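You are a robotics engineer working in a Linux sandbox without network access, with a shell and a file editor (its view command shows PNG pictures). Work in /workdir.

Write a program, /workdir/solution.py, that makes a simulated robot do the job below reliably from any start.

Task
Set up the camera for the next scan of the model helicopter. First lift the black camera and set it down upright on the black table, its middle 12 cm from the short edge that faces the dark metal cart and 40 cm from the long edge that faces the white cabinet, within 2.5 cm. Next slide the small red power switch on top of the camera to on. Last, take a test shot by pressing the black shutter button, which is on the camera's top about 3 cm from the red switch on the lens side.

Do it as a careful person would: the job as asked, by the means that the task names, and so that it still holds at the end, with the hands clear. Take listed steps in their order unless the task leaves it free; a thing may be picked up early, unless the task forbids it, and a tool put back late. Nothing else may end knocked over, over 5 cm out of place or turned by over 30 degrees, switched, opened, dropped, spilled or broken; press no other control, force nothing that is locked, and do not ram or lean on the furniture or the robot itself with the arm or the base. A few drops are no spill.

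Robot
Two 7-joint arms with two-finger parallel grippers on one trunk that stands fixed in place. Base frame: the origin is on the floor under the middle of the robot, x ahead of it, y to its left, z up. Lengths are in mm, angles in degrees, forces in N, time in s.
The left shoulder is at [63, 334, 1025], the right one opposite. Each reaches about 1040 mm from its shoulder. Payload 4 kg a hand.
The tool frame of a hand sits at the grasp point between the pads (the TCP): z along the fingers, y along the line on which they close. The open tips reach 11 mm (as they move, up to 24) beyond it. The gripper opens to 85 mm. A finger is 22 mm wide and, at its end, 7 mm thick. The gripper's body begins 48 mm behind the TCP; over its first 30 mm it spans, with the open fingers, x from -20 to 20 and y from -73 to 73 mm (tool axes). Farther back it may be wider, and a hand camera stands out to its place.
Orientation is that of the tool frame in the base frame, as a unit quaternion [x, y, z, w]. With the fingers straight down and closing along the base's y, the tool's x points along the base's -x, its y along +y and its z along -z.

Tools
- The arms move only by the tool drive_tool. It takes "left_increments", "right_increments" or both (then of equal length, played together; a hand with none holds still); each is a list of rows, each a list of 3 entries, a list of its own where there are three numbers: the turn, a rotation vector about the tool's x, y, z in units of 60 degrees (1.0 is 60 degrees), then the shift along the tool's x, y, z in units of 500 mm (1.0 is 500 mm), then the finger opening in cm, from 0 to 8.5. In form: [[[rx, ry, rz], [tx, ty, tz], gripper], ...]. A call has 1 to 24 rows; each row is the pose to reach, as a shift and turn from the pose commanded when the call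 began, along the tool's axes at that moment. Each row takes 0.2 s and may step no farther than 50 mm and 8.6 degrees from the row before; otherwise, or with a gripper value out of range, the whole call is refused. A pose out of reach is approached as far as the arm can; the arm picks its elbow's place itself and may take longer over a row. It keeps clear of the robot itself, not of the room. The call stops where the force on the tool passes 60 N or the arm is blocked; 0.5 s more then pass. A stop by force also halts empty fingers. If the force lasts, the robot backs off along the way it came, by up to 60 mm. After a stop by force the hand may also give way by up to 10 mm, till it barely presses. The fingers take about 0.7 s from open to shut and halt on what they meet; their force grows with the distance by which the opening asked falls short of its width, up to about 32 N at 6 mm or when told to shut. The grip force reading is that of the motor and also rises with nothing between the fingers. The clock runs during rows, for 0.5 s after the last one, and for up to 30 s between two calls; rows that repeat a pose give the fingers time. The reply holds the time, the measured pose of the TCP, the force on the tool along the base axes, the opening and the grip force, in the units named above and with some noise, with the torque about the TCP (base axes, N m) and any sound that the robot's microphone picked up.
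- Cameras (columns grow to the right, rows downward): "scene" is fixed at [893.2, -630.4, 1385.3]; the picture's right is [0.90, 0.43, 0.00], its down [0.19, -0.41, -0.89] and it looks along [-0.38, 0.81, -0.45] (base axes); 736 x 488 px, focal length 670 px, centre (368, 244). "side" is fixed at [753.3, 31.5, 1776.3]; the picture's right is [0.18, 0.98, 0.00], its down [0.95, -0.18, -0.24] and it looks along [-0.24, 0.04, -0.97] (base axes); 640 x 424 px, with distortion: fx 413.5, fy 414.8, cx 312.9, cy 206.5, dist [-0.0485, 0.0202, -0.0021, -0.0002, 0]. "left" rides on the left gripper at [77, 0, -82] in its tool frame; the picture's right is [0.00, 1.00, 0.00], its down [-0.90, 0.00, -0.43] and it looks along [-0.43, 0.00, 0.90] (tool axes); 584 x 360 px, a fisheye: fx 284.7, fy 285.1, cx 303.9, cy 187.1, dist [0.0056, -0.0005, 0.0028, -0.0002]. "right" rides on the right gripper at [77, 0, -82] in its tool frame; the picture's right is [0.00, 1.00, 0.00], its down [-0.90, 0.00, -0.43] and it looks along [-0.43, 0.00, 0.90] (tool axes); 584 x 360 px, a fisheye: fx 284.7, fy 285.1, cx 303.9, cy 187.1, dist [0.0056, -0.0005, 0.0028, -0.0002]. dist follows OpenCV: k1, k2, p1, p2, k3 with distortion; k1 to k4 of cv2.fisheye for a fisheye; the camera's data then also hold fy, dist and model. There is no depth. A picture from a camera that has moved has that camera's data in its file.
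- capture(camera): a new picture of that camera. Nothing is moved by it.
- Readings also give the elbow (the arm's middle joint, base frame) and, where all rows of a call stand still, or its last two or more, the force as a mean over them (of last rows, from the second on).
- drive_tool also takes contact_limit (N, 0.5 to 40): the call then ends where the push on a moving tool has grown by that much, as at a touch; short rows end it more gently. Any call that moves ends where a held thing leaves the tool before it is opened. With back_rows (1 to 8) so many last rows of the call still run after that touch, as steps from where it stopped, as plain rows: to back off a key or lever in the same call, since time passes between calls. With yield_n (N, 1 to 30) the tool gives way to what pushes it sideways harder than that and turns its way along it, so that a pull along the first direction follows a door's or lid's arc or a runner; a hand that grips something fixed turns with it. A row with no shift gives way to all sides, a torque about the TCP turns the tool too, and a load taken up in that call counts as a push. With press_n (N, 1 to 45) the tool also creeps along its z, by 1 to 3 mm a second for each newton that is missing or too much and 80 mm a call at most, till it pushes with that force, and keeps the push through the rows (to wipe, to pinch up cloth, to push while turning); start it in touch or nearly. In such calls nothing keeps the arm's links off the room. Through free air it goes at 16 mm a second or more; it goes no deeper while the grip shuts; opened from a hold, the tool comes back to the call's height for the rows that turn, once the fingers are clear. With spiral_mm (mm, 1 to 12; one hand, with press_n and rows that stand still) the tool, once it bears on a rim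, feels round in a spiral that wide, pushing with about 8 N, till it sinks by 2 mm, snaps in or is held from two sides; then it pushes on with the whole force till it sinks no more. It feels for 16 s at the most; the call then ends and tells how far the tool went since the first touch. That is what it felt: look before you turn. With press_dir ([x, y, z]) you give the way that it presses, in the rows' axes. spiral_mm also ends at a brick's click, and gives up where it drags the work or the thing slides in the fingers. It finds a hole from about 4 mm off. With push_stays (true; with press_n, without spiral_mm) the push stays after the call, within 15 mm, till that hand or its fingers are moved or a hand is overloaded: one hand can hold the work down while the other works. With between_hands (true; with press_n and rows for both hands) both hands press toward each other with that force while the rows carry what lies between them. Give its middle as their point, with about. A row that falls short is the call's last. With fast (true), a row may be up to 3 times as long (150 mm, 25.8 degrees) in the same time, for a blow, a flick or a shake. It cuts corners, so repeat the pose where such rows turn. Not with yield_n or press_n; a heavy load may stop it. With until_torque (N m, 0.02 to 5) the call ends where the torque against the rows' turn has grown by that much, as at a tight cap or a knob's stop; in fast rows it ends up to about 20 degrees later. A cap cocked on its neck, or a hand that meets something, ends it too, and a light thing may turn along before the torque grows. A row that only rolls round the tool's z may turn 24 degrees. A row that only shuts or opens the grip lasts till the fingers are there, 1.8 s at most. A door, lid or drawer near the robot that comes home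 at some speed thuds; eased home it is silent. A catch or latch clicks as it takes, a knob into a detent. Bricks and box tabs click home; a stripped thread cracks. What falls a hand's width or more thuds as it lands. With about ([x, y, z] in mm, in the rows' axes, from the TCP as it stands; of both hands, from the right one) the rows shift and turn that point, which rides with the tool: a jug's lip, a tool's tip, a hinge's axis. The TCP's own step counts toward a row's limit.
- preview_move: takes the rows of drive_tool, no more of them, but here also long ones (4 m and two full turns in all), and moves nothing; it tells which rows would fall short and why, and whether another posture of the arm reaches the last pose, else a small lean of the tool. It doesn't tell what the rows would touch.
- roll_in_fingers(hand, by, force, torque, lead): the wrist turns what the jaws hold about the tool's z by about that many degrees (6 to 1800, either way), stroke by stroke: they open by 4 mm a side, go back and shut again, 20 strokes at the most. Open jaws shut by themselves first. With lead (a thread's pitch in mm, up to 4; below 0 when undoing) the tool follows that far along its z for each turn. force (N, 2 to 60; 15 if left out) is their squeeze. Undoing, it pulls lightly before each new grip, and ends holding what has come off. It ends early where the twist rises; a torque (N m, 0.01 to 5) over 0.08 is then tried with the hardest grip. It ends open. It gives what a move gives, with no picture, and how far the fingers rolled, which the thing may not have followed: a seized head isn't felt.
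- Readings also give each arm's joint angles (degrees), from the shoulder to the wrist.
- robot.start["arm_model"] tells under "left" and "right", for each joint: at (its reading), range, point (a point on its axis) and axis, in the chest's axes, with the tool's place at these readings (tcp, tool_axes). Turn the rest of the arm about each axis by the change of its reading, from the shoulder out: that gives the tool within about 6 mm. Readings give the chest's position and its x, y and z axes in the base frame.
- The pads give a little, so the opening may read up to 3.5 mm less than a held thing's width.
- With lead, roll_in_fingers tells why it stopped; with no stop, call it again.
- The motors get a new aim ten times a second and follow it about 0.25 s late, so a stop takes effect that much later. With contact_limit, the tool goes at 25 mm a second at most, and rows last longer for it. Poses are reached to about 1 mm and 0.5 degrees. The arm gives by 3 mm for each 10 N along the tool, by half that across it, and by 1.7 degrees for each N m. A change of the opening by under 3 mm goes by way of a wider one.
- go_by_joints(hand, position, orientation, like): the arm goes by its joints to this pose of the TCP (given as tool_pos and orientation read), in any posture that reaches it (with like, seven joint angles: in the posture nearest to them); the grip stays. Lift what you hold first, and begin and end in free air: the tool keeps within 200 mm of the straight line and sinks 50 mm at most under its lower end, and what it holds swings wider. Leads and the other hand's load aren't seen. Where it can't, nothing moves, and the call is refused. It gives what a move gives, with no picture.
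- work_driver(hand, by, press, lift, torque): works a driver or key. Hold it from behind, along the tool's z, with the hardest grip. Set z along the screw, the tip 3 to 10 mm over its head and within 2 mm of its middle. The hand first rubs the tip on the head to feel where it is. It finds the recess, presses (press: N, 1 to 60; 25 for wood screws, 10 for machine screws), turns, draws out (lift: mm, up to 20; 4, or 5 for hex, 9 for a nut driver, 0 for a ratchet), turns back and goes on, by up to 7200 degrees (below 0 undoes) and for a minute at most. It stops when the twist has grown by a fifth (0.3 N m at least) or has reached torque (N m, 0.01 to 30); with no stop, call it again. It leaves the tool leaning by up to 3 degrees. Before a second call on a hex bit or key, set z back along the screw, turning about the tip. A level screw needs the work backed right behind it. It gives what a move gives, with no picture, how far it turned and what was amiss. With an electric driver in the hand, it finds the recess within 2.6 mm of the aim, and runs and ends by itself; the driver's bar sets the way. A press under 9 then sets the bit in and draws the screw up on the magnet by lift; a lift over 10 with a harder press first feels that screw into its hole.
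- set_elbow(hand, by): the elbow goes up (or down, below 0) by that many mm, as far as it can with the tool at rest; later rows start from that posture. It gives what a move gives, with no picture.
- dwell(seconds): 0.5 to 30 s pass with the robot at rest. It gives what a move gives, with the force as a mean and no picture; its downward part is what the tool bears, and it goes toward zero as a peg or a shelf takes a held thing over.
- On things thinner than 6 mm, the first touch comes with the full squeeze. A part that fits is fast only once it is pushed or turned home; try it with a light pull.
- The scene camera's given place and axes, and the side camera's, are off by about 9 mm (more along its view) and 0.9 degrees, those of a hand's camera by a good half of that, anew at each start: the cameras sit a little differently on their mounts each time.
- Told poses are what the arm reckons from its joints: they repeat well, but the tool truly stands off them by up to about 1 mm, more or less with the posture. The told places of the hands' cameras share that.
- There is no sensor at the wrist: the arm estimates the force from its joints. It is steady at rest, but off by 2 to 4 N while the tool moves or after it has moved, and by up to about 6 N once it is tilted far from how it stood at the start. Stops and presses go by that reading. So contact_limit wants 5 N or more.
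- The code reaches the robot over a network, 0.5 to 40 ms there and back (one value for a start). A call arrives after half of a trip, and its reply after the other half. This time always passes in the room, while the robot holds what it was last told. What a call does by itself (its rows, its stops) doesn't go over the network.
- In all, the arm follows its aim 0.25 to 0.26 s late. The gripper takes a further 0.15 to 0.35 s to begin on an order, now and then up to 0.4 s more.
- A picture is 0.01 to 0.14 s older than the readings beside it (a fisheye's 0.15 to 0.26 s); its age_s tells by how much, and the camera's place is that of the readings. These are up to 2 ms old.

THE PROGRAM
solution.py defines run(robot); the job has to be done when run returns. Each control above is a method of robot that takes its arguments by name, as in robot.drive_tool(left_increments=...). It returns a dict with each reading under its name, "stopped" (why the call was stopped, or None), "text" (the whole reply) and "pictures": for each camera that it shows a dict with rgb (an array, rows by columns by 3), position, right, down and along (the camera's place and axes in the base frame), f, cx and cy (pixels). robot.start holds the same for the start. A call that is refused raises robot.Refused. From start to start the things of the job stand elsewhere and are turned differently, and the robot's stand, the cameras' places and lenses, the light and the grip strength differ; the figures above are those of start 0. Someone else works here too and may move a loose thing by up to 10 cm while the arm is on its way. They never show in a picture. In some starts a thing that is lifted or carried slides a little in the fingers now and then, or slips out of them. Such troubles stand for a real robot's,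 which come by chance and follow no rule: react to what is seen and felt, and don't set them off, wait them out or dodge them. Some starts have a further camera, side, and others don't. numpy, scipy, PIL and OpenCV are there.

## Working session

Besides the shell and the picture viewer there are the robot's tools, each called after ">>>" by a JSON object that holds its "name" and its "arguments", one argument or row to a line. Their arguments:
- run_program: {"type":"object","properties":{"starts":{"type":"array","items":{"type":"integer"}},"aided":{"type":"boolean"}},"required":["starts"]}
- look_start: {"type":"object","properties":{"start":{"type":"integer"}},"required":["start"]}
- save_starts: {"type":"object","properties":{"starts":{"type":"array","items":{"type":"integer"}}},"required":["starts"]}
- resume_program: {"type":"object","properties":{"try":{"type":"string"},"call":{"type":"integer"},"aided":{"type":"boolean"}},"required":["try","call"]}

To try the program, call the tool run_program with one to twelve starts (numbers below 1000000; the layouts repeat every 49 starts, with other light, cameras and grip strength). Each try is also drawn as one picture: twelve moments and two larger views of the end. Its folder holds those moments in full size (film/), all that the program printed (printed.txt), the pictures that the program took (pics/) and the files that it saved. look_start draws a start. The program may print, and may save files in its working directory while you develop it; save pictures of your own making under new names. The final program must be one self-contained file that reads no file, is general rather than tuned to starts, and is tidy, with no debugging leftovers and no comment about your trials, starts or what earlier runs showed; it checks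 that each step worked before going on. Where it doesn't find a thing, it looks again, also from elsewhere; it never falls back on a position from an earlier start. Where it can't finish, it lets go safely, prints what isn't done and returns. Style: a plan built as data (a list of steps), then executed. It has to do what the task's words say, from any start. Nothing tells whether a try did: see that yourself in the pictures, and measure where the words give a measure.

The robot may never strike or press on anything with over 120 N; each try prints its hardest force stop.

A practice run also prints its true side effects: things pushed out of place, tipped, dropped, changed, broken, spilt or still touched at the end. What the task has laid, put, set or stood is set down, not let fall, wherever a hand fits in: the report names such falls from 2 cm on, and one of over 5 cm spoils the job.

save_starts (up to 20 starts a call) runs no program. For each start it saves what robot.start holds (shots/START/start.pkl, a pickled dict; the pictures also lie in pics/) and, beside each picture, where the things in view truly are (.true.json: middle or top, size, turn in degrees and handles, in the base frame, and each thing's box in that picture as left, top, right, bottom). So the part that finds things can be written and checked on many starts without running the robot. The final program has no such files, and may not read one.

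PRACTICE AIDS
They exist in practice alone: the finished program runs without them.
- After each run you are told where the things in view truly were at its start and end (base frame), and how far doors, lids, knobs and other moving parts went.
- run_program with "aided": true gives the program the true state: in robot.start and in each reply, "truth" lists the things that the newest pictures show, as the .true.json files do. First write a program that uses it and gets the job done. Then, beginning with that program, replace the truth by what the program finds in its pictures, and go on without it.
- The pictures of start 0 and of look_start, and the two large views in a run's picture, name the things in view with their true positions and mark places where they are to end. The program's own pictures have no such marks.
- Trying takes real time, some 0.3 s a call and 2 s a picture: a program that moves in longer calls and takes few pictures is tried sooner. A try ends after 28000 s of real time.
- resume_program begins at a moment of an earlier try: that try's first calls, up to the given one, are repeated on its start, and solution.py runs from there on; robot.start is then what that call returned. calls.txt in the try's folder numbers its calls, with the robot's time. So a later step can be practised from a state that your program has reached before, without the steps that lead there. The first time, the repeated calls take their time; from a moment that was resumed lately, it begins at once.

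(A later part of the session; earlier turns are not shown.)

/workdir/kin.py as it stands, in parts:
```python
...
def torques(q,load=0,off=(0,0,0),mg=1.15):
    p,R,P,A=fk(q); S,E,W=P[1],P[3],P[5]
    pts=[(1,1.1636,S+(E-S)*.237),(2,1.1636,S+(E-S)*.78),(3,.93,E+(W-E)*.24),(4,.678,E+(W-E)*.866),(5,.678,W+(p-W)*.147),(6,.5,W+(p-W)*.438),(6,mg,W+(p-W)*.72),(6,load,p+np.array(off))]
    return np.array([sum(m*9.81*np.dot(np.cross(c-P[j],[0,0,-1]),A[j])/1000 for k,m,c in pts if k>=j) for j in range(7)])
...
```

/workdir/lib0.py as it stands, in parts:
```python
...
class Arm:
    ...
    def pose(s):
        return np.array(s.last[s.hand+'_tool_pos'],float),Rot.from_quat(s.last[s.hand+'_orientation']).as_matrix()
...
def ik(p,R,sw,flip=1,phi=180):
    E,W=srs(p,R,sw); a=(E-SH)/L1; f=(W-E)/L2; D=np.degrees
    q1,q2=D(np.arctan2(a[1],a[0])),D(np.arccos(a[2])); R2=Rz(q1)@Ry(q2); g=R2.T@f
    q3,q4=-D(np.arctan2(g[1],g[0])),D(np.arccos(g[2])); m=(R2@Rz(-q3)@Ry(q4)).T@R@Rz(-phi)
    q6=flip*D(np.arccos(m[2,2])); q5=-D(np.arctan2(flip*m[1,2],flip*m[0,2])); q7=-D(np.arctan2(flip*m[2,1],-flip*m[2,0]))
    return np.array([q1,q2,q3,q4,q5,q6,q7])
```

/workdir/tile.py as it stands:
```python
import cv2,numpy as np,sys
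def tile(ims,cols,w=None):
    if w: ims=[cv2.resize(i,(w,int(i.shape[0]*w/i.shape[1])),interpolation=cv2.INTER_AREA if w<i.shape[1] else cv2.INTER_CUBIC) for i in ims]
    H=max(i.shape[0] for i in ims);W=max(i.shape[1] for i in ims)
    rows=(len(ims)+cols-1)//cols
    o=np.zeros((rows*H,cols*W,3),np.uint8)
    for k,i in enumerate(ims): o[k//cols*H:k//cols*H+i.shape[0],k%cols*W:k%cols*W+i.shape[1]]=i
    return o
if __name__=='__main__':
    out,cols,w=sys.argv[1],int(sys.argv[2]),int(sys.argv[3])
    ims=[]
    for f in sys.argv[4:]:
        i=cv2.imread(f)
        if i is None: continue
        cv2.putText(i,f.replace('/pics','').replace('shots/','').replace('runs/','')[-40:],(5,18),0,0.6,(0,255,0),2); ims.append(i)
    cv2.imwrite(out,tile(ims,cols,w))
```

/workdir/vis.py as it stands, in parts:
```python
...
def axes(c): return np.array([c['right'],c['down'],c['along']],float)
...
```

View /workdir/v/t.png

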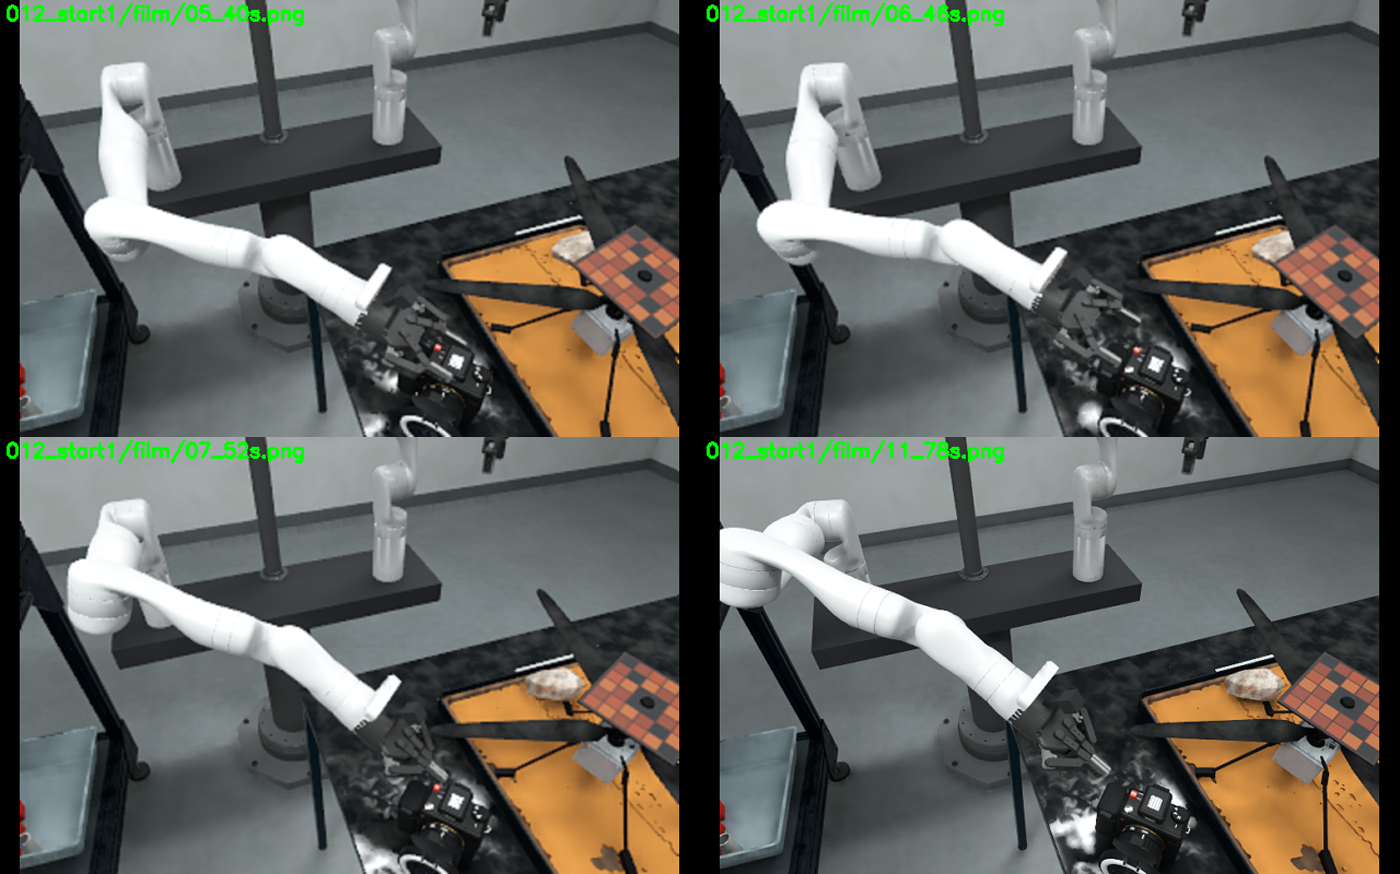

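```bash
cd /workdir; cat tab.py; python3 tab.py; cat kin.py; cat vis.py; cat an1.py | head -30
```

```text
import json,glob,pickle,numpy as np,sys
for s in range(49):
    try: d=pickle.load(open(f'shots/{s}/start.pkl','rb'))
    except: continue
    T={}
    for f in glob.glob(f'shots/{s}/pics/*.true.json'):
        for t in json.load(open(f))['things']: T[t['name']]=t
    c=T['camera'];tb=T['black table'];sw=T.get('camera power switch',{})
    print(s,c['centre'],c['size'],c['yaw'],'ax',round(np.degrees(np.arctan2(sw['axis'][1],sw['axis'][0]))) if sw else None,tb['top'],tb['size'],tb['yaw'],'flap',T.get('lens flap',{}).get('now'),'sw',sw.get('now'),list(d['pictures']),[n for n in T if n not in('camera','black table','camera power switch','shutter button','battery lid','battery lid latch','lens flap','mode dial')], d['left_tool_pos'],d['right_tool_pos'])
0 [659.0, 47.0, 804.0] [140.0, 134.0, 108.0] 72.0 ax -18 [818.0, 885.0, 750.0] [1930.0, 795.0] -90.0 flap 170.0 sw 0.0 ['scene', 'right', 'left', 'side'] [] [342.5, 155.7, 1186.2] [424.8, -177.9, 1098.7]
1 [702.0, 90.0, 804.0] [140.0, 134.0, 108.0] 11.0 ax -79 [868.0, 935.0, 750.0] [1930.0, 795.0] -90.0 flap 170.0 sw 0.0 ['scene', 'right', 'left', 'side'] [] [336.8, 167.7, 1176.9] [439.3, -134.7, 1133.3]
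2 [494.0, 30.0, 804.0] [140.0, 134.0, 108.0] 37.0 ax -52 [818.0, 935.0, 750.0] [1930.0, 795.0] -90.0 flap 170.0 sw 0.0 ['scene', 'right', 'left', 'side'] ['zoom ring'] [400.8, 224.1, 1107.2] [434.8, -149.1, 1145.3]
3 [454.0, 24.0, 804.0] [140.0, 134.0, 108.0] 4.0 ax -86 [768.0, 885.0, 750.0] [1930.0, 795.0] -90.0 flap 170.0 sw 0.0 ['scene', 'right', 'left', 'side'] ['zoom ring'] [329.5, 181.6, 1179.5] [430.2, -161.5, 1142.2]
4 [542.0, -71.0, 804.0] [140.0, 134.0, 108.0] 14.0 ax -76 [818.0, 835.0, 750.0] [1930.0, 795.0] -90.0 flap 170.0 sw 0.0 ['scene', 'right', 'left', 'side'] ['zoom ring'] [362.0, 103.1, 1139.4] [424.7, -174.6, 1148.5]
5 [475.0, 54.0, 804.0] [140.0, 134.0, 108.0] 107.0 ax 17 [817.0, 885.0, 750.0] [1930.0, 795.0] -90.0 flap 170.0 sw 0.0 ['scene', 'right', 'left', 'side'] ['zoom ring'] [401.9, 223.8, 1110.2] [422.3, -181.6, 1114.8]
6 [551.0, 8.0, 804.0] [140.0, 134.0, 108.0] -7.0 ax -97 [818.0, 835.0, 750.0] [1930.0, 795.0] -90.0 flap 170.0 sw 0.0 ['scene', 'right', 'left', 'side'] ['zoom ring', 'tape strip', 'large rock'] [397.5, 231.0, 1115.5] [438.7, -137.8, 1075.1]
7 [631.0, 21.0, 804.0] [140.0, 134.0, 108.0] -26.0 ax -116 [768.0, 885.0, 750.0] [1930.0, 795.0] -90.0 flap 170.0 sw 0.0 ['scene', 'right', 'left', 'side'] ['zoom ring', 'upper rotor'] [419.6, 188.8, 1120.6] [423.9, -178.2, 1130.4]
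8 [753.0, -41.0, 804.0] [140.0, 134.0, 108.0] -11.0 ax -102 [867.0, 885.0, 750.0] [1930.0, 795.0] -90.0 flap None sw 0.0 ['scene', 'right', 'left', 'side'] [] [428.7, 165.9, 1127.2] [344.4, -151.8, 1199.8]
9 [449.0, -24.0, 804.0] [140.0, 134.0, 108.0] -51.0 ax -141 [767.0, 885.0, 750.0] [1930.0, 795.0] -90.0 flap 170.0 sw 0.0 ['scene', 'right', 'left', 'side'] ['zoom ring', 'upper rotor'] [428.9, 165.2, 1129.3] [336.1, -167.9, 1187.9]
10 [689.0, 8.0, 804.0] [140.0, 134.0, 108.0] -116.0 ax 154 [868.0, 885.0, 750.0] [1930.0, 795.0] -90.0 flap 170.0 sw 0.0 ['scene', 'right', 'left', 'side'] ['zoom ring'] [350.4, 137.1, 1180.8] [426.5, -169.9, 1117.3]
11 [614.0, 56.0, 804.0] [140.0, 134.0, 108.0] 104.0 ax 14 [768.0, 935.0, 750.0] [1930.0, 795.0] -90.0 flap 170.0 sw 0.0 ['scene', 'right', 'left', 'side'] ['zoom ring'] [391.7, 240.9, 1151.8] [440.8, -131.8, 1074.6]
12 [565.0, -3.0, 804.0] [140.0, 134.0, 108.0] -64.0 ax -154 [818.0, 835.0, 750.0] [1930.0, 795.0] -90.0 flap 170.0 sw 0.0 ['scene', 'right', 'left', 'side'] ['zoom ring', 'tape strip', 'large rock'] [417.6, 192.6, 1108.5] [437.7, -139.0, 1129.1]
13 [685.0, 39.0, 804.0] [140.0, 134.0, 108.0] 159.0 ax 70 [867.0, 885.0, 750.0] [1930.0, 795.0] -90.0 flap None sw 0.0 ['scene', 'right', 'left', 'side'] [] [333.1, 174.5, 1175.5] [424.3, -176.7, 1112.2]
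14 [451.0, 27.0, 804.0] [140.0, 134.0, 108.0] 27.0 ax -63 [768.0, 885.0, 750.0] [1930.0, 795.0] -90.0 flap 170.0 sw 0.0 ['scene', 'right', 'left', 'side'] ['zoom ring', 'upper rotor'] [418.0, 192.3, 1128.4] [361.7, -103.6, 1166.9]
15 [599.0, -65.0, 804.0] [140.0, 134.0, 108.0] -67.0 ax -158 [817.0, 835.0, 750.0] [1930.0, 795.0] -90.0 flap 170.0 sw 0.0 ['scene', 'right', 'left', 'side'] ['zoom ring'] [417.7, 191.4, 1119.7] [409.7, -209.0, 1151.0]
16 [540.0, -43.0, 804.0] [140.0, 134.0, 108.0] -173.0 ax 97 [818.0, 885.0, 750.0] [1930.0, 795.0] -90.0 flap 170.0 sw 0.0 ['scene', 'right', 'left', 'side'] ['zoom ring'] [365.5, 90.2, 1164.5] [414.7, -199.0, 1143.0]
17 [634.0, -7.0, 804.0] [140.0, 134.0, 108.0] -104.0 ax 167 [818.0, 835.0, 750.0] [1930.0, 795.0] -90.0 flap 170.0 sw 0.0 ['scene', 'right', 'left', 'side'] ['zoom ring'] [418.6, 190.0, 1130.2] [345.1, -150.3, 1165.5]
18 [521.0, 15.0, 804.0] [140.0, 134.0, 108.0] -112.0 ax 158 [868.0, 885.0, 750.0] [1930.0, 795.0] -90.0 flap 170.0 sw 0.0 ['scene', 'right', 'left', 'side'] ['zoom ring'] [406.0, 215.9, 1137.7] [352.3, -131.9, 1162.4]
19 [674.0, 44.0, 804.0] [140.0, 134.0, 108.0] -19.0 ax -109 [818.0, 885.0, 750.0] [1930.0, 795.0] -90.0 flap 170.0 sw 0.0 ['scene', 'right', 'left', 'side'] ['zoom ring'] [381.0, 257.4, 1188.0] [435.7, -145.3, 1137.5]
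20 [642.0, 37.0, 804.0] [140.0, 134.0, 108.0] 30.0 ax -60 [818.0, 885.0, 750.0] [1930.0, 795.0] -90.0 flap 170.0 sw 0.0 ['scene', 'right', 'left', 'side'] [] [346.3, 146.1, 1163.7] [357.8, -116.0, 1163.8]
21 [612.0, 78.0, 804.0] [140.0, 134.0, 108.0] -162.0 ax 109 [818.0, 935.0, 750.0] [1930.0, 795.0] -90.0 flap 170.0 sw 0.0 ['scene', 'right', 'left', 'side'] [] [344.8, 150.5, 1190.8] [346.3, -146.3, 1183.8]
22 [517.0, 15.0, 804.0] [140.0, 134.0, 108.0] 14.0 ax -76 [768.0, 885.0, 750.0] [1930.0, 795.0] -90.0 flap 170.0 sw 0.0 ['scene', 'right', 'left', 'side'] ['zoom ring'] [391.4, 242.5, 1178.8] [441.9, -127.0, 1137.9]
23 [708.0, -24.0, 804.0] [140.0, 134.0, 108.0] -156.0 ax 114 [867.0, 885.0, 750.0] [1930.0, 795.0] -90.0 flap 170.0 sw 0.0 ['scene', 'right', 'left', 'side'] [] [354.5, 126.1, 1174.7] [351.2, -136.8, 1198.3]
24 [578.0, 16.0, 804.0] [140.0, 134.0, 108.0] -97.0 ax 173 [817.0, 935.0, 750.0] [1930.0, 795.0] -90.0 flap 170.0 sw 0.0 ['scene', 'right', 'left', 'side'] ['zoom ring'] [430.9, 158.5, 1115.4] [420.9, -184.1, 1113.7]
25 [491.0, 63.0, 804.0] [140.0, 134.0, 108.0] 77.0 ax -13 [818.0, 935.0, 750.0] [1930.0, 795.0] -90.0 flap 170.0 sw 0.0 ['scene', 'right', 'left', 'side'] ['zoom ring'] [380.5, 258.3, 1148.3] [351.0, -135.5, 1192.0]
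26 [555.0, 54.0, 804.0] [140.0, 134.0, 108.0] -29.0 ax -119 [868.0, 935.0, 750.0] [1930.0, 795.0] -90.0 flap 170.0 sw 0.0 ['scene', 'right', 'left', 'side'] ['zoom ring'] [380.5, 257.9, 1150.4] [371.2, -62.8, 1134.8]
27 [544.0, 86.0, 804.0] [140.0, 134.0, 108.0] 22.0 ax -68 [818.0, 935.0, 750.0] [1930.0, 795.0] -90.0 flap 170.0 sw 0.0 ['scene', 'right', 'left', 'side'] [] [372.4, 270.3, 1201.8] [369.5, -69.6, 1181.7]
28 [680.0, -36.0, 804.0] [140.0, 134.0, 108.0] 95.0 ax 5 [818.0, 835.0, 750.0] [1930.0, 795.0] -90.0 flap 170.0 sw 0.0 ['scene', 'right', 'left', 'side'] [] [351.4, 134.0, 1154.6] [426.2, -172.4, 1127.5]
29 [553.0, -6.0, 804.0] [140.0, 134.0, 108.0] 24.0 ax -66 [868.0, 885.0, 750.0] [1930.0, 795.0] -90.0 flap 170.0 sw 0.0 ['scene', 'right', 'left', 'side'] ['zoom ring'] [342.1, 158.3, 1177.2] [426.8, -170.4, 1153.2]
import numpy as np, pickle
from scipy.spatial.transform import Rotation as Rot
from lib0 import attitude,Rz,Ry,Rx
np.set_printoptions(precision=1, suppress=True, linewidth=200)
d0=pickle.load(open('shots/0/start.pkl','rb'))
M=d0['arm_model']['right']; CH=np.array([0,0.1,1024.9])
AT=np.array(M['at']);PT=np.array(M['point'])+CH;AX=np.array(M['axis']);AX/=np.linalg.norm(AX,axis=1)[:,None];TCP=np.array(M['tcp'])+CH;TA=np.array(M['tool_axes']).T
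def fk(q):
    R=np.eye(3);t=np.zeros(3);P=[];A=[]
    for i in range(7):
        p=R@PT[i]+t;a=R@AX[i];P.append(p);A.append(a)
        r=Rot.from_rotvec(a*np.radians(q[i]-AT[i])).as_matrix()
        R=r@R;t=r@(t-p)+p
    return R@TCP+t,R@TA,np.array(P),np.array(A)
def jac(q):
    p,R,P,A=fk(q); return p,R,np.vstack([np.cross(A,p-P).T/1000,A.T])
def torques(q,load=0,off=(0,0,0),mg=1.15):
    p,R,P,A=fk(q); S,E,W=P[1],P[3],P[5]
    pts=[(1,1.1636,S+(E-S)*.237),(2,1.1636,S+(E-S)*.78),(3,.93,E+(W-E)*.24),(4,.678,E+(W-E)*.866),(5,.678,W+(p-W)*.147),(6,.5,W+(p-W)*.438),(6,mg,W+(p-W)*.72),(6,load,p+np.array(off))]
    return np.array([sum(m*9.81*np.dot(np.cross(c-P[j],[0,0,-1]),A[j])/1000 for k,m,c in pts if k>=j) for j in range(7)])
def track(q,p1,R1,w=np.ones(7),n=40):
    q=np.array(q,float); p0,R0,_=jac(q); rv=Rot.from_matrix(R1@R0.T).as_rotvec()
    for k in range(1,n+1):
        pt=p0+(p1-p0)*k/n; Rt=Rot.from_rotvec(rv*k/n).as_matrix()@R0
        for _ in range(2):
            p,R,J=jac(q); e=np.r_[(pt-p)/1000,Rot.from_matrix(Rt@R.T).as_rotvec()]
            q+=np.degrees(w*(np.linalg.pinv(J*w)@e))
    return q
if __name__=='__main__':
    for q,f in (([34,57.4,29,67,102,-37,-103],.95),([35,59,30,65,103,-37,-106],.95),([35,61,30,65,102,-37,-106],.75),([36,65,34,54,108,-41,-119],.65),([32.6,71.2,38.1,39.6,111.5,-47.4,-128.6],.45)):
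        print(fk(q)[0],torques(q,f,(25,0,-40)))
    for qa,qb in (([56,35,31,123,49,-31,-46],[32,56,28,69,101,-37,-100]),([76,34,39,129,28,-26,-43],[56,35,31,123,49,-31,-46]),([22,16,-3,72,1,92,-25],[51,23,-3,91,27,53,-68]),([-39,11,-85,94,30,68,-52],[-3,34,-58,73,67,62,-62]),([-3,34,-58,73,67,62,-62],[8,32,-38,109,133,64,-135]),([-32,46,-62,82,166,-31,-115],[-43,35,-67,101,148,-24,-102])):
        p,R,_,_=fk(qb); print(qb,track(qa,p,R))
import numpy as np, cv2, json
np.set_printoptions(precision=1, suppress=True, linewidth=200)
def load(f):
    d=json.load(open(f.replace('.png','.json'))); d={k:(np.array(v) if isinstance(v,list) else v) for k,v in d.items()}
    d['rgb']=cv2.imread(f)[:,:,::-1].copy(); return d
def axes(c): return np.array([c['right'],c['down'],c['along']],float)
def project(c,P):
    q=(np.asarray(P,float)-c['position'])@axes(c).T
    x,y,z=q[...,0],q[...,1],q[...,2]; k=c.get('dist'); m=c.get('model')
    if m=='fisheye':
        r=np.hypot(x,y)+1e-9; t=np.arctan2(r,z); t2=t*t
        s=t*(1+t2*(k[0]+t2*(k[1]+t2*(k[2]+t2*k[3]))))/r; x,y=x*s,y*s
    else:
        x,y=x/z,y/z
        if k is not None:
            r2=x*x+y*y; s=1+r2*(k[0]+r2*(k[1]+r2*k[4]))
            x,y=x*s+2*k[2]*x*y+k[3]*(r2+2*x*x),y*s+k[2]*(r2+2*y*y)+2*k[3]*x*y
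    return np.stack([c['cx']+c['f']*x,c['cy']+c.get('fy',c['f'])*y],-1)
def ray(c,px):
    px=np.asarray(px,float); x=(px[...,0]-c['cx'])/c['f']; y=(px[...,1]-c['cy'])/c.get('fy',c['f']); k=c.get('dist'); m=c.get('model')
    if m=='fisheye':
        r=np.hypot(x,y)+1e-9; t=r.copy()
        for _ in range(6): t2=t*t; t=r/(1+t2*(k[0]+t2*(k[1]+t2*(k[2]+t2*k[3]))))
        d=np.stack([x/r*np.sin(t),y/r*np.sin(t),np.cos(t)],-1)
    else:
        if k is not None:
            x0,y0=x,y
            for _ in range(8):
                r2=x*x+y*y; s=1+r2*(k[0]+r2*(k[1]+r2*k[4]))
                x,y=(x0-2*k[2]*x*y-k[3]*(r2+2*x*x))/s,(y0-k[2]*(r2+2*y*y)-2*k[3]*x*y)/s
        d=np.stack([x,y,np.ones_like(x)],-1); d/=np.linalg.norm(d,axis=-1,keepdims=True)
    return d@axes(c)
def onz(c,px,z):
    d=ray(c,px); return c['position']+d*((z-c['position'][2])/d[...,2])[...,None]
def tri(obs):
    A=np.zeros((3,3));b=np.zeros(3)
    for c,px in obs:
        d=ray(c,px); M=np.eye(3)-np.outer(d,d); A+=M; b+=M@c['position']
    P=np.linalg.solve(A,b); return P,[np.linalg.norm(project(c,P)-px).round(1) for c,px in obs]
def ortho(c,o,ex,ey,xr,yr,res):
    xs=np.arange(xr[0],xr[1],res); ys=np.arange(yr[0],yr[1],res)
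    P=np.asarray(o,float)+xs[None,:,None]*np.asarray(ex,float)+ys[:,None,None]*np.asarray(ey,float)
    m=project(c,P).astype(np.float32)
    return cv2.remap(c['rgb'],m[...,0],m[...,1],cv2.INTER_CUBIC)
def grid(im,xr,yr,res,step,lab=2):
    im=np.ascontiguousarray(im); o=im.copy()
    for x in range(int(np.ceil(xr[0]/step))*step,int(xr[1]),step):
        X=int(round((x-xr[0])/res)); cv2.line(o,(X,0),(X,im.shape[0]),(0,255,255),1)
    for y in range(int(np.ceil(yr[0]/step))*step,int(yr[1]),step):
        Y=int(round((y-yr[0])/res)); cv2.line(o,(0,Y),(im.shape[1],Y),(0,255,255),1)
    o=cv2.addWeighted(o,0.25,im,0.75,0)
    for x in range(int(np.ceil(xr[0]/step/lab))*step*lab,int(xr[1]),step*lab): cv2.putText(o,str(x),(int((x-xr[0])/res)-10,12),0,0.4,(255,255,0),1)
    for y in range(int(np.ceil(yr[0]/step/lab))*step*lab,int(yr[1]),step*lab): cv2.putText(o,str(y),(0,int((y-yr[0])/res)+4),0,0.4,(255,255,0),1)
    return o
def gam(im,g=0.55): return (255*(im/255.)**g).astype(np.uint8)
def save(f,im): cv2.imwrite(f,np.ascontiguousarray(im[:,:,::-1]))
from kin import *
S=np.array([60,-330,1025.]);L1,L2,L3=420.9,314.4,309.6
def srs(p,R,sw):
    W=p-L3*R[:,2]; d=np.linalg.norm(W-S); n=(W-S)/d
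    if d>L1+L2-1: return None
    a=(L1**2-L2**2+d*d)/(2*d); r=np.sqrt(L1**2-a*a)
    up=np.array([0,0,1.])-n*n[2]; up/=np.linalg.norm(up); rt=np.cross(n,up)
    s=np.radians(sw); E=S+a*n+r*(np.cos(s)*up+np.sin(s)*rt)
    return E,W
def tau(p,R,E,W,load,com):
    c=1.1636*(2*S+(E-S)*1.017)+.93*(E+(W-E)*.24)+.678*(E+(W-E)*.866)+.678*(W+(p-W)*.147)+.5*(W+(p-W)*.438)+1.15*(W+(p-W)*.72)+load*com
    m=2.3272+.93+1.356+1.65+load; h=(E-S)[:2]/np.linalg.norm((E-S)[:2])
    return 9.81*((c-m*S)[:2]@h)/1000
if __name__=='__main__':
  for g in ((886,70),(886,20),(836,20)):
    print(g)
    for th in (45,55,65,75,85):
        row=[]
        for al in (25,35,45,55,65):
            yaw=al-90; R=attitude(al,th); o=np.array([*g,780.]); p=o+Rz(yaw)@[-34,-25,85]; com=o+Rz(yaw)@[-18,5,45]
            t=[]
            for sw in (0,60,90,110):
                r=srs(p,R,sw); t.append(np.nan if r is None else tau(p,R,*r,.95,com))
            row.append('/'.join('%4.1f'%x for x in t))
        print(th,'  '.join(row))
```

```bash
cd /workdir; ls runs/006_start2/pics | grep png | tr '\n' ' '; python3 tile.py v/t.png 3 584 runs/006_start2/pics/009_right.png runs/006_start2/pics/013_right.png runs/006_start2/pics/019_right.png runs/006_start2/pics/024_right.png runs/006_start2/pics/029_right.png runs/006_start2/pics/033_right.png runs/006_start2/pics/037_right.png runs/006_start2/pics/040_right.png runs/012_start1/pics/035_right.png
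```

```text
000_left.png 000_right.png 000_scene.png 000_side.png 009_right.png 013_right.png 019_right.png 024_right.png 029_right.png 033_right.png 035_right.png 037_right.png 040_right.png 
```

View /workdir/v/t.png

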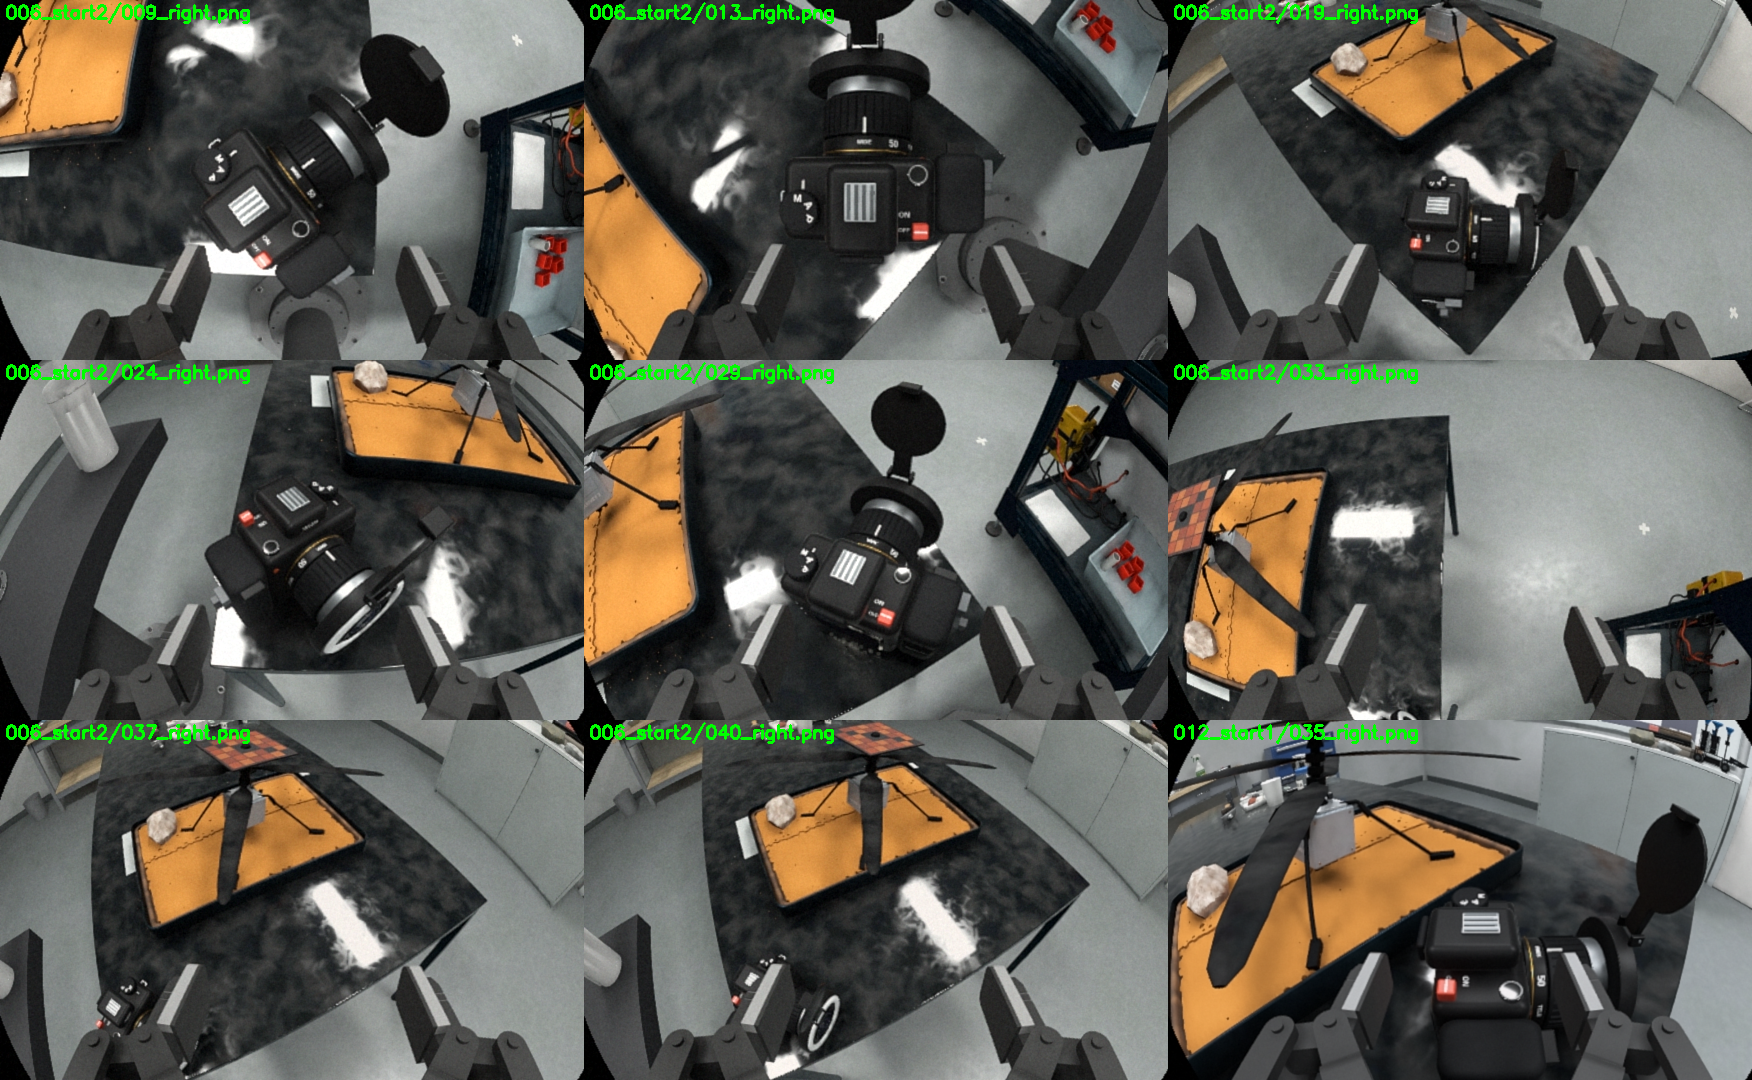

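```bash
mkdir -p /workdir/src && cd /workdir && cat > src/a_geo.py <<'EOF'
# ---------------------------------------------------------------- geometry

UP = np.array([0.0, 0.0, 1.0])


def turn(axis, degrees):
    """Rotation matrix (or a stack of them) about one of the base axes."""
    angle = np.radians(degrees)
    k = "xyz".index(axis)
    i, j = (k + 1) % 3, (k + 2) % 3
    matrix = np.zeros(np.shape(angle) + (3, 3))
    matrix[..., k, k] = 1
    matrix[..., i, i] = matrix[..., j, j] = np.cos(angle)
    matrix[..., j, i] = np.sin(angle)
    matrix[..., i, j] = -np.sin(angle)
    return matrix


def wrap(degrees):
    return (degrees + 180) % 360 - 180


def attitude(azimuth, tilt):
    """Fingers leaning from straight down toward an azimuth, the hand camera on the upper side."""
    return turn("z", azimuth) @ turn("y", -tilt) @ np.diag([1.0, -1.0, -1.0])


class Pose(NamedTuple):
    """Place and axes of the tool."""
    p: np.ndarray
    R: np.ndarray

    def shifted(self, by):
        return Pose(self.p + by, self.R)


class Spot(NamedTuple):
    """A frame that lies on the table top."""
    x: float
    y: float
    yaw: float

    def point(self, local):
        return np.array([self.x, self.y, TABLE_HEIGHT]) + np.asarray(local, float) @ turn("z", self.yaw).T

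    def local(self, point):
        return (np.asarray(point, float) - [self.x, self.y, TABLE_HEIGHT]) @ turn("z", self.yaw)

    def spot(self, x, y, yaw):
        return Spot(*self.point([x, y, 0])[:2], self.yaw + yaw)

    def distance(self, other):
        return float(np.hypot(self.x - other.x, self.y - other.y))

    def boxes(self, extents):
        """Rows (middle, half size, yaw) for boxes given as x, y and z ranges in this frame."""
        extents = np.asarray(extents, float)
        low, high = extents[:, 0::2], extents[:, 1::2]
        return np.c_[self.point((low + high) / 2), (high - low) / 2, np.full(len(extents), self.yaw)]


def between(a, b, step, turn_step):
    """Poses on the straight way from a (left out) to b."""
    rotation = Rotation.from_matrix(a.R.T @ b.R).as_rotvec()
    count = max(np.linalg.norm(b.p - a.p) / step, np.degrees(np.linalg.norm(rotation)) / turn_step)
    shares = np.linspace(0, 1, max(int(np.ceil(count - 1e-6)), 1) + 1)[1:]
    return [Pose(a.p + s * (b.p - a.p), a.R @ Rotation.from_rotvec(s * rotation).as_matrix()) for s in shares]


def along(poses, step, turn_step):
    """The way through the poses, filled up to the given steps."""
    return poses[:1] + [pose for a, b in zip(poses, poses[1:]) for pose in between(a, b, step, turn_step)]


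def gap(centres, radii, boxes):
    """Least distance from spheres (along the last axis but one) to boxes; below 0 where they overlap."""
    least = np.inf
    for box in boxes:
        beyond = np.abs((centres - box[:3]) @ turn("z", box[6])) - box[3:6]
        least = np.minimum(least, np.linalg.norm(np.maximum(beyond, 0), axis=-1) + np.minimum(beyond.max(-1), 0))
    return (least - radii).min(-1)


# ---------------------------------------------------------------- the right arm and its hand

SHOULDER = np.array([60.0, -330.0, 1025.0])
UPPER_ARM, FOREARM, WRIST_TO_TCP = 420.9, 314.4, 309.6
LINK_RADIUS = 50
JOINT_LOW = np.array([-168, 8, -168, 14, -168, -110, -168])
JOINT_HIGH = np.array([168, 119, 168, 139, 168, 110, 168])
SHOULDER_TORQUE = 35.0  # N m; the arm sags beyond it
SWIVELS = np.arange(-40, 111, 5.0)  # elbow about the shoulder-wrist line: 0 is up, 90 out to the right


def fingertip(opening):
    """How far the tips reach beyond the TCP."""
    return np.sqrt(57.15 ** 2 - (opening / 2 - 4.9) ** 2) - 32


def hand_spheres(opening):
    """Centres (tool frame) and radii of spheres that cover gripper, hand camera and wrist."""
    half, tip = opening / 2, fingertip(opening)
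    swing = np.arcsin(37.6 / 57.15) - np.arcsin((half - 4.9) / 57.15)
    knuckle = np.array([0, 24 + 32 * np.cos(swing), -88 + 32 * np.sin(swing)])
    joint = np.array([0, half + 18, tip - 53])
    finger = [(x, half + 5, tip - z, 6) for x in (-6, 6) for z in (5, 16, 27)] + [(0, half + 9, tip - 40, 14)]
    finger += [(*(joint + s * (knuckle - joint)), 15) for s in (0, 0.33, 0.67, 1)]
    finger += [(x, half / 2 + 12, tip - 62, 12) for x in (-9, 9)]
    spheres = finger + [(x, -y, z, r) for x, y, z, r in finger]
    spheres += [(0, 0, -z, 43) for z in range(100, 311, 35)]
    spheres += [(80, 0, -97, 30), (55, 0, -120, 25)] + [(60, y, -170, 25) for y in (-25, 0, 25)]
    spheres = np.array(spheres, float)
    return spheres[:, :3], spheres[:, 3]


def hand_gap(poses, opening, boxes):
    centres, radii = hand_spheres(opening)
    return gap(np.array([pose.p + centres @ pose.R.T for pose in poses]), radii, boxes).min()


def link_gap(elbow, wrist, boxes):
    shares = np.linspace(0, 1, 6)[:, None]
    elbow, wrist = elbow[..., None, :], wrist[..., None, :]
    centres = np.concatenate([elbow + shares * (wrist - elbow), elbow + shares[1:4] * (SHOULDER - elbow)], -2)
    return gap(centres, LINK_RADIUS, boxes)


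def forward(joints):
    """Tool pose, elbow and wrist at these joint angles."""
    upper = turn("z", joints[0]) @ turn("y", joints[1])
    fore = upper @ turn("z", -joints[2]) @ turn("y", joints[3])
    tool = fore @ turn("z", -joints[4]) @ turn("y", joints[5]) @ turn("z", 180 - joints[6])
    elbow = SHOULDER + UPPER_ARM * upper[:, 2]
    wrist = elbow + FOREARM * fore[:, 2]
    return Pose(wrist + WRIST_TO_TCP * tool[:, 2], tool), elbow, wrist


def shoulder_torque(tcp, elbow, wrist, load):
    """Gravity torque (N m) on the joint that lifts the upper arm, with a load (kg) at the fingers."""
    upper = elbow - SHOULDER
    moment = (5.12 + load) * upper + (3.14 + load) * (wrist - elbow) + (1.15 + 1.04 * load) * (tcp - wrist)
    return 9.81e-3 * (moment[..., :2] * upper[..., :2]).sum(-1) / np.linalg.norm(upper[..., :2], axis=-1)


def postures(pose, load, boxes):
    """Joint angles that reach a pose, one row for each elbow swivel and wrist flip, and what each costs."""
    wrist = pose.p - WRIST_TO_TCP * pose.R[:, 2]
    span = np.linalg.norm(wrist - SHOULDER)
    line = (wrist - SHOULDER) / span
    foot = (UPPER_ARM ** 2 - FOREARM ** 2 + span ** 2) / (2 * span)
    if foot >= UPPER_ARM:
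        return np.zeros((2 * len(SWIVELS), 7)), np.full(2 * len(SWIVELS), np.inf)
    up = (UP - line * line[2]) / np.hypot(*line[:2])
    swivel = np.radians(np.tile(SWIVELS, 2))[:, None]
    flip = np.repeat([1, -1], len(SWIVELS))
    outward = np.cos(swivel) * up + np.sin(swivel) * np.cross(line, up)
    elbow = SHOULDER + foot * line + np.sqrt(UPPER_ARM ** 2 - foot ** 2) * outward

    def angles(direction, sign=1):
        return (np.degrees(np.arctan2(sign * direction[:, 1], sign * direction[:, 0])),
                sign * np.degrees(np.arctan2(np.hypot(direction[:, 0], direction[:, 1]), direction[:, 2])))

    q1, q2 = angles(elbow - SHOULDER)
    upper = turn("z", q1) @ turn("y", q2)
    q3, q4 = angles(np.einsum("kji,kj->ki", upper, wrist - elbow))
    rest = np.swapaxes(upper @ turn("z", q3) @ turn("y", q4), 1, 2) @ pose.R @ turn("z", 180)
    q5, q6 = angles(rest[:, :, 2], flip)
    q7 = np.degrees(np.arctan2(flip * rest[:, 2, 1], -flip * rest[:, 2, 0]))
    joints = np.c_[q1, q2, -q3, q4, -q5, q6, -q7]
    spare_angle = np.minimum(joints - JOINT_LOW, JOINT_HIGH - joints).min(1)
    spare_torque = SHOULDER_TORQUE - shoulder_torque(pose.p, elbow, wrist, load)
    spare_room = link_gap(elbow, wrist, boxes) - 15
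    cost = (np.exp(-spare_angle.clip(0) / 8) + 4 * np.exp(-spare_torque.clip(0)) + np.exp(-spare_room.clip(0) / 25)
            + 0.5 * np.exp(-np.abs(q6) / 10) + 0.1 * swivel[:, 0] ** 2)
    return joints, np.where((spare_angle > 0) & (spare_torque > 0) & (spare_room > 0), cost, np.inf)
EOF
cat > src/head.py <<'EOF'
from typing import NamedTuple
import cv2
import numpy as np
from scipy.spatial.transform import Rotation
TABLE_HEIGHT = 750.0
EOF
cat > p1.py <<'EOF'
exec(open('src/head.py').read()); exec(open('src/a_geo.py').read())
np.set_printoptions(precision=1, suppress=True, linewidth=200)
import kin, lib0
def grip(spot,side,tilt,lift=0):
    R=attitude(spot.yaw+90*side,tilt); s=np.sin(np.radians(tilt))
    return Pose(spot.point([-39,8+8*side*s,90+11*s+lift])-fingertip(56)*R[:,2],R)
def obst(corner):
    tip=corner.spot(298,157,63)
    return tip.boxes([[0,70,-17,17,150,166],[70,315,-26,26,150,170]])
c=Spot(450,-50,0); B=obst(c)
for g in ((437,120),(450,125)):
    P=grip(c.spot(*g,-48),1,77,35); q=lib0.ik(P.p,P.R,92,-1); f,e,w=forward(q)
    print(f.p-P.p, np.abs(f.R-P.R).max(), shoulder_torque(P.p,e,w,.95), kin.torques(q,.95,(25,0,-40))[1],kin.torques(q,.95)[1])
    J,C=postures(P,.95,B); print(J[len(SWIVELS)+26],q,C[len(SWIVELS):])
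for cx,cy in ((450,-50),(450,-100),(400,-50),(400,-100),(350,-150)):
  c=Spot(cx,cy,0); B=obst(c); print(cx,cy)
  for tilt in (45,60,70,77,84):
    row=[]
    for yaw in (-55,-48,-41,-34,-27,-20):
        s=c.spot(432,116,yaw); P=grip(s,1,tilt,25); J,C=postures(P,.95,B)
        t=[shoulder_torque(P.p,*forward(q)[1:],.95) for q in J if np.all(q>JOINT_LOW) and np.all(q<JOINT_HIGH)]
        row.append('%4.1f %3.0f %3.0f'%(min(t) if t else np.nan,hand_gap([P,grip(s,1,tilt,12)],56,B),hand_gap([grip(s,1,tilt,0),grip(s,1,tilt,8).shifted(-50*P.R[:,2])],72,B)))
    print(tilt,' | '.join(row))
EOF
python3 p1.py
```

```text
[0. 0. 0.] 4.039757679883014e-16 34.2008446580336 34.407082785982105 34.175550340369455
[ -6.4  95.3 -87.2  66.  -22.6 -19.5 113.5] [ -6.4  96.3 -89.   66.  -24.2 -20.  116.9] [inf inf inf inf inf inf inf inf inf inf inf inf inf inf inf inf inf inf inf inf inf 4.1 3.4 2.9 2.6 2.3 2.2 2.2 2.2 2.3 2.5]
[ 0. -0.  0.] 7.24538118243298e-16 35.172029066685454 35.37506349020061 35.142866811738585
[ -4.7  95.3 -87.4  61.8 -26.1 -17.2 117.1] [ -4.7  96.2 -89.2  61.8 -27.7 -17.8 120.6] [inf inf inf inf inf inf inf inf inf inf inf inf inf inf inf inf inf inf inf inf inf inf inf inf inf inf inf inf inf inf inf]
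450 -50
45 38.7   3  -4 | 38.5   4  -3 | 38.5   7   3 | 38.8  12   9 | 39.5  20  15 |  nan  26  22
60 36.0 -10 -13 | 35.6  -3  -2 | 35.6   6   5 | 35.9  15  14 | 36.6  22  22 | 37.8  29  30
70 34.8 -13  -6 | 34.3  -1   7 | 34.3   8  15 | 34.6  16  22 | 35.4  23  28 | 36.7  31  36
77 34.2 -11   5 | 33.7  -0  16 | 33.7  10  23 | 34.0  18  29 | 34.9  25  34 | 36.3  33  41
84 33.8  -1  17 | 33.4   5  25 | 33.3  14  30 | 33.7  21  34 | 34.6  27  39 | 36.1  35  46
450 -100
45 37.1   3  -4 | 36.9   4  -3 | 37.0   7   3 | 37.3  12   9 | 38.0  20  15 |  nan  26  22
60 34.4 -10 -13 | 34.1  -3  -2 | 34.1   6   5 | 34.5  15  14 | 35.4  22  22 | 36.6  29  30
70 33.2 -13  -6 | 32.8  -1   7 | 32.9   8  15 | 33.3  16  22 | 34.2  23  28 | 35.6  31  36
77 32.6 -11   5 | 32.2  -0  16 | 32.3  10  23 | 32.8  18  29 | 33.7  25  34 | 35.2  33  41
84 32.2  -1  17 | 31.8   5  25 | 31.9  14  30 | 32.4  21  34 | 33.5  27  39 | 35.1  35  46
400 -50
45 35.6   3  -4 | 35.3   4  -3 | 35.1   7   3 | 35.2  12   9 | 35.6  20  15 | 36.3  26  22
60 33.2 -10 -13 | 32.6  -3  -2 | 32.4   6   5 | 32.5  15  14 | 33.0  22  22 | 33.9  29  30
70 32.0 -13  -6 | 31.4  -1   7 | 31.2   8  15 | 31.3  16  22 | 31.8  23  28 | 32.8  31  36
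77 31.4 -11   5 | 30.8  -0  16 | 30.5  10  23 | 30.7  18  29 | 31.3  25  34 | 32.3  33  41
84 31.0  -1  17 | 30.4   5  25 | 30.1  14  30 | 30.3  21  34 | 30.9  27  39 | 32.1  35  46
400 -100
45 34.0   3  -4 | 33.7   4  -3 | 33.6   7   3 | 33.7  12   9 | 34.2  20  15 | 35.0  26  22
60 31.6 -10 -13 | 31.1  -3  -2 | 31.0   6   5 | 31.2  15  14 | 31.7  22  22 | 32.7  29  30
70 30.4 -13  -6 | 29.9  -1   7 | 29.8   8  15 | 30.0  16  22 | 30.6  23  28 | 31.7  31  36
77 29.8 -11   5 | 29.3  -0  16 | 29.1  10  23 | 29.4  18  29 | 30.1  25  34 | 31.2  33  41
84 29.3  -1  17 | 28.8   5  25 | 28.7  14  30 | 29.0  21  34 | 29.8  27  39 | 31.0  35  46
350 -150
45 29.7   3  -4 | 29.3   4  -3 | 29.2   7   3 | 29.3  12   9 | 29.7  20  15 | 30.3  26  22
60 27.6 -10 -13 | 27.1  -3  -2 | 26.9   6   5 | 27.0  15  14 | 27.5  22  22 | 28.3  29  30
70 26.5 -13  -6 | 25.9  -1   7 | 25.7   8  15 | 25.9  16  22 | 26.4  23  28 | 27.4  31  36
77 25.8 -11   5 | 25.2  -0  16 | 25.0  10  23 | 25.2  18  29 | 25.8  25  34 | 26.9  33  41
84 25.1  -1  17 | 24.5   5  25 | 24.4  14  30 | 24.7  21  34 | 25.4  27  39 | 26.6  35  46
```

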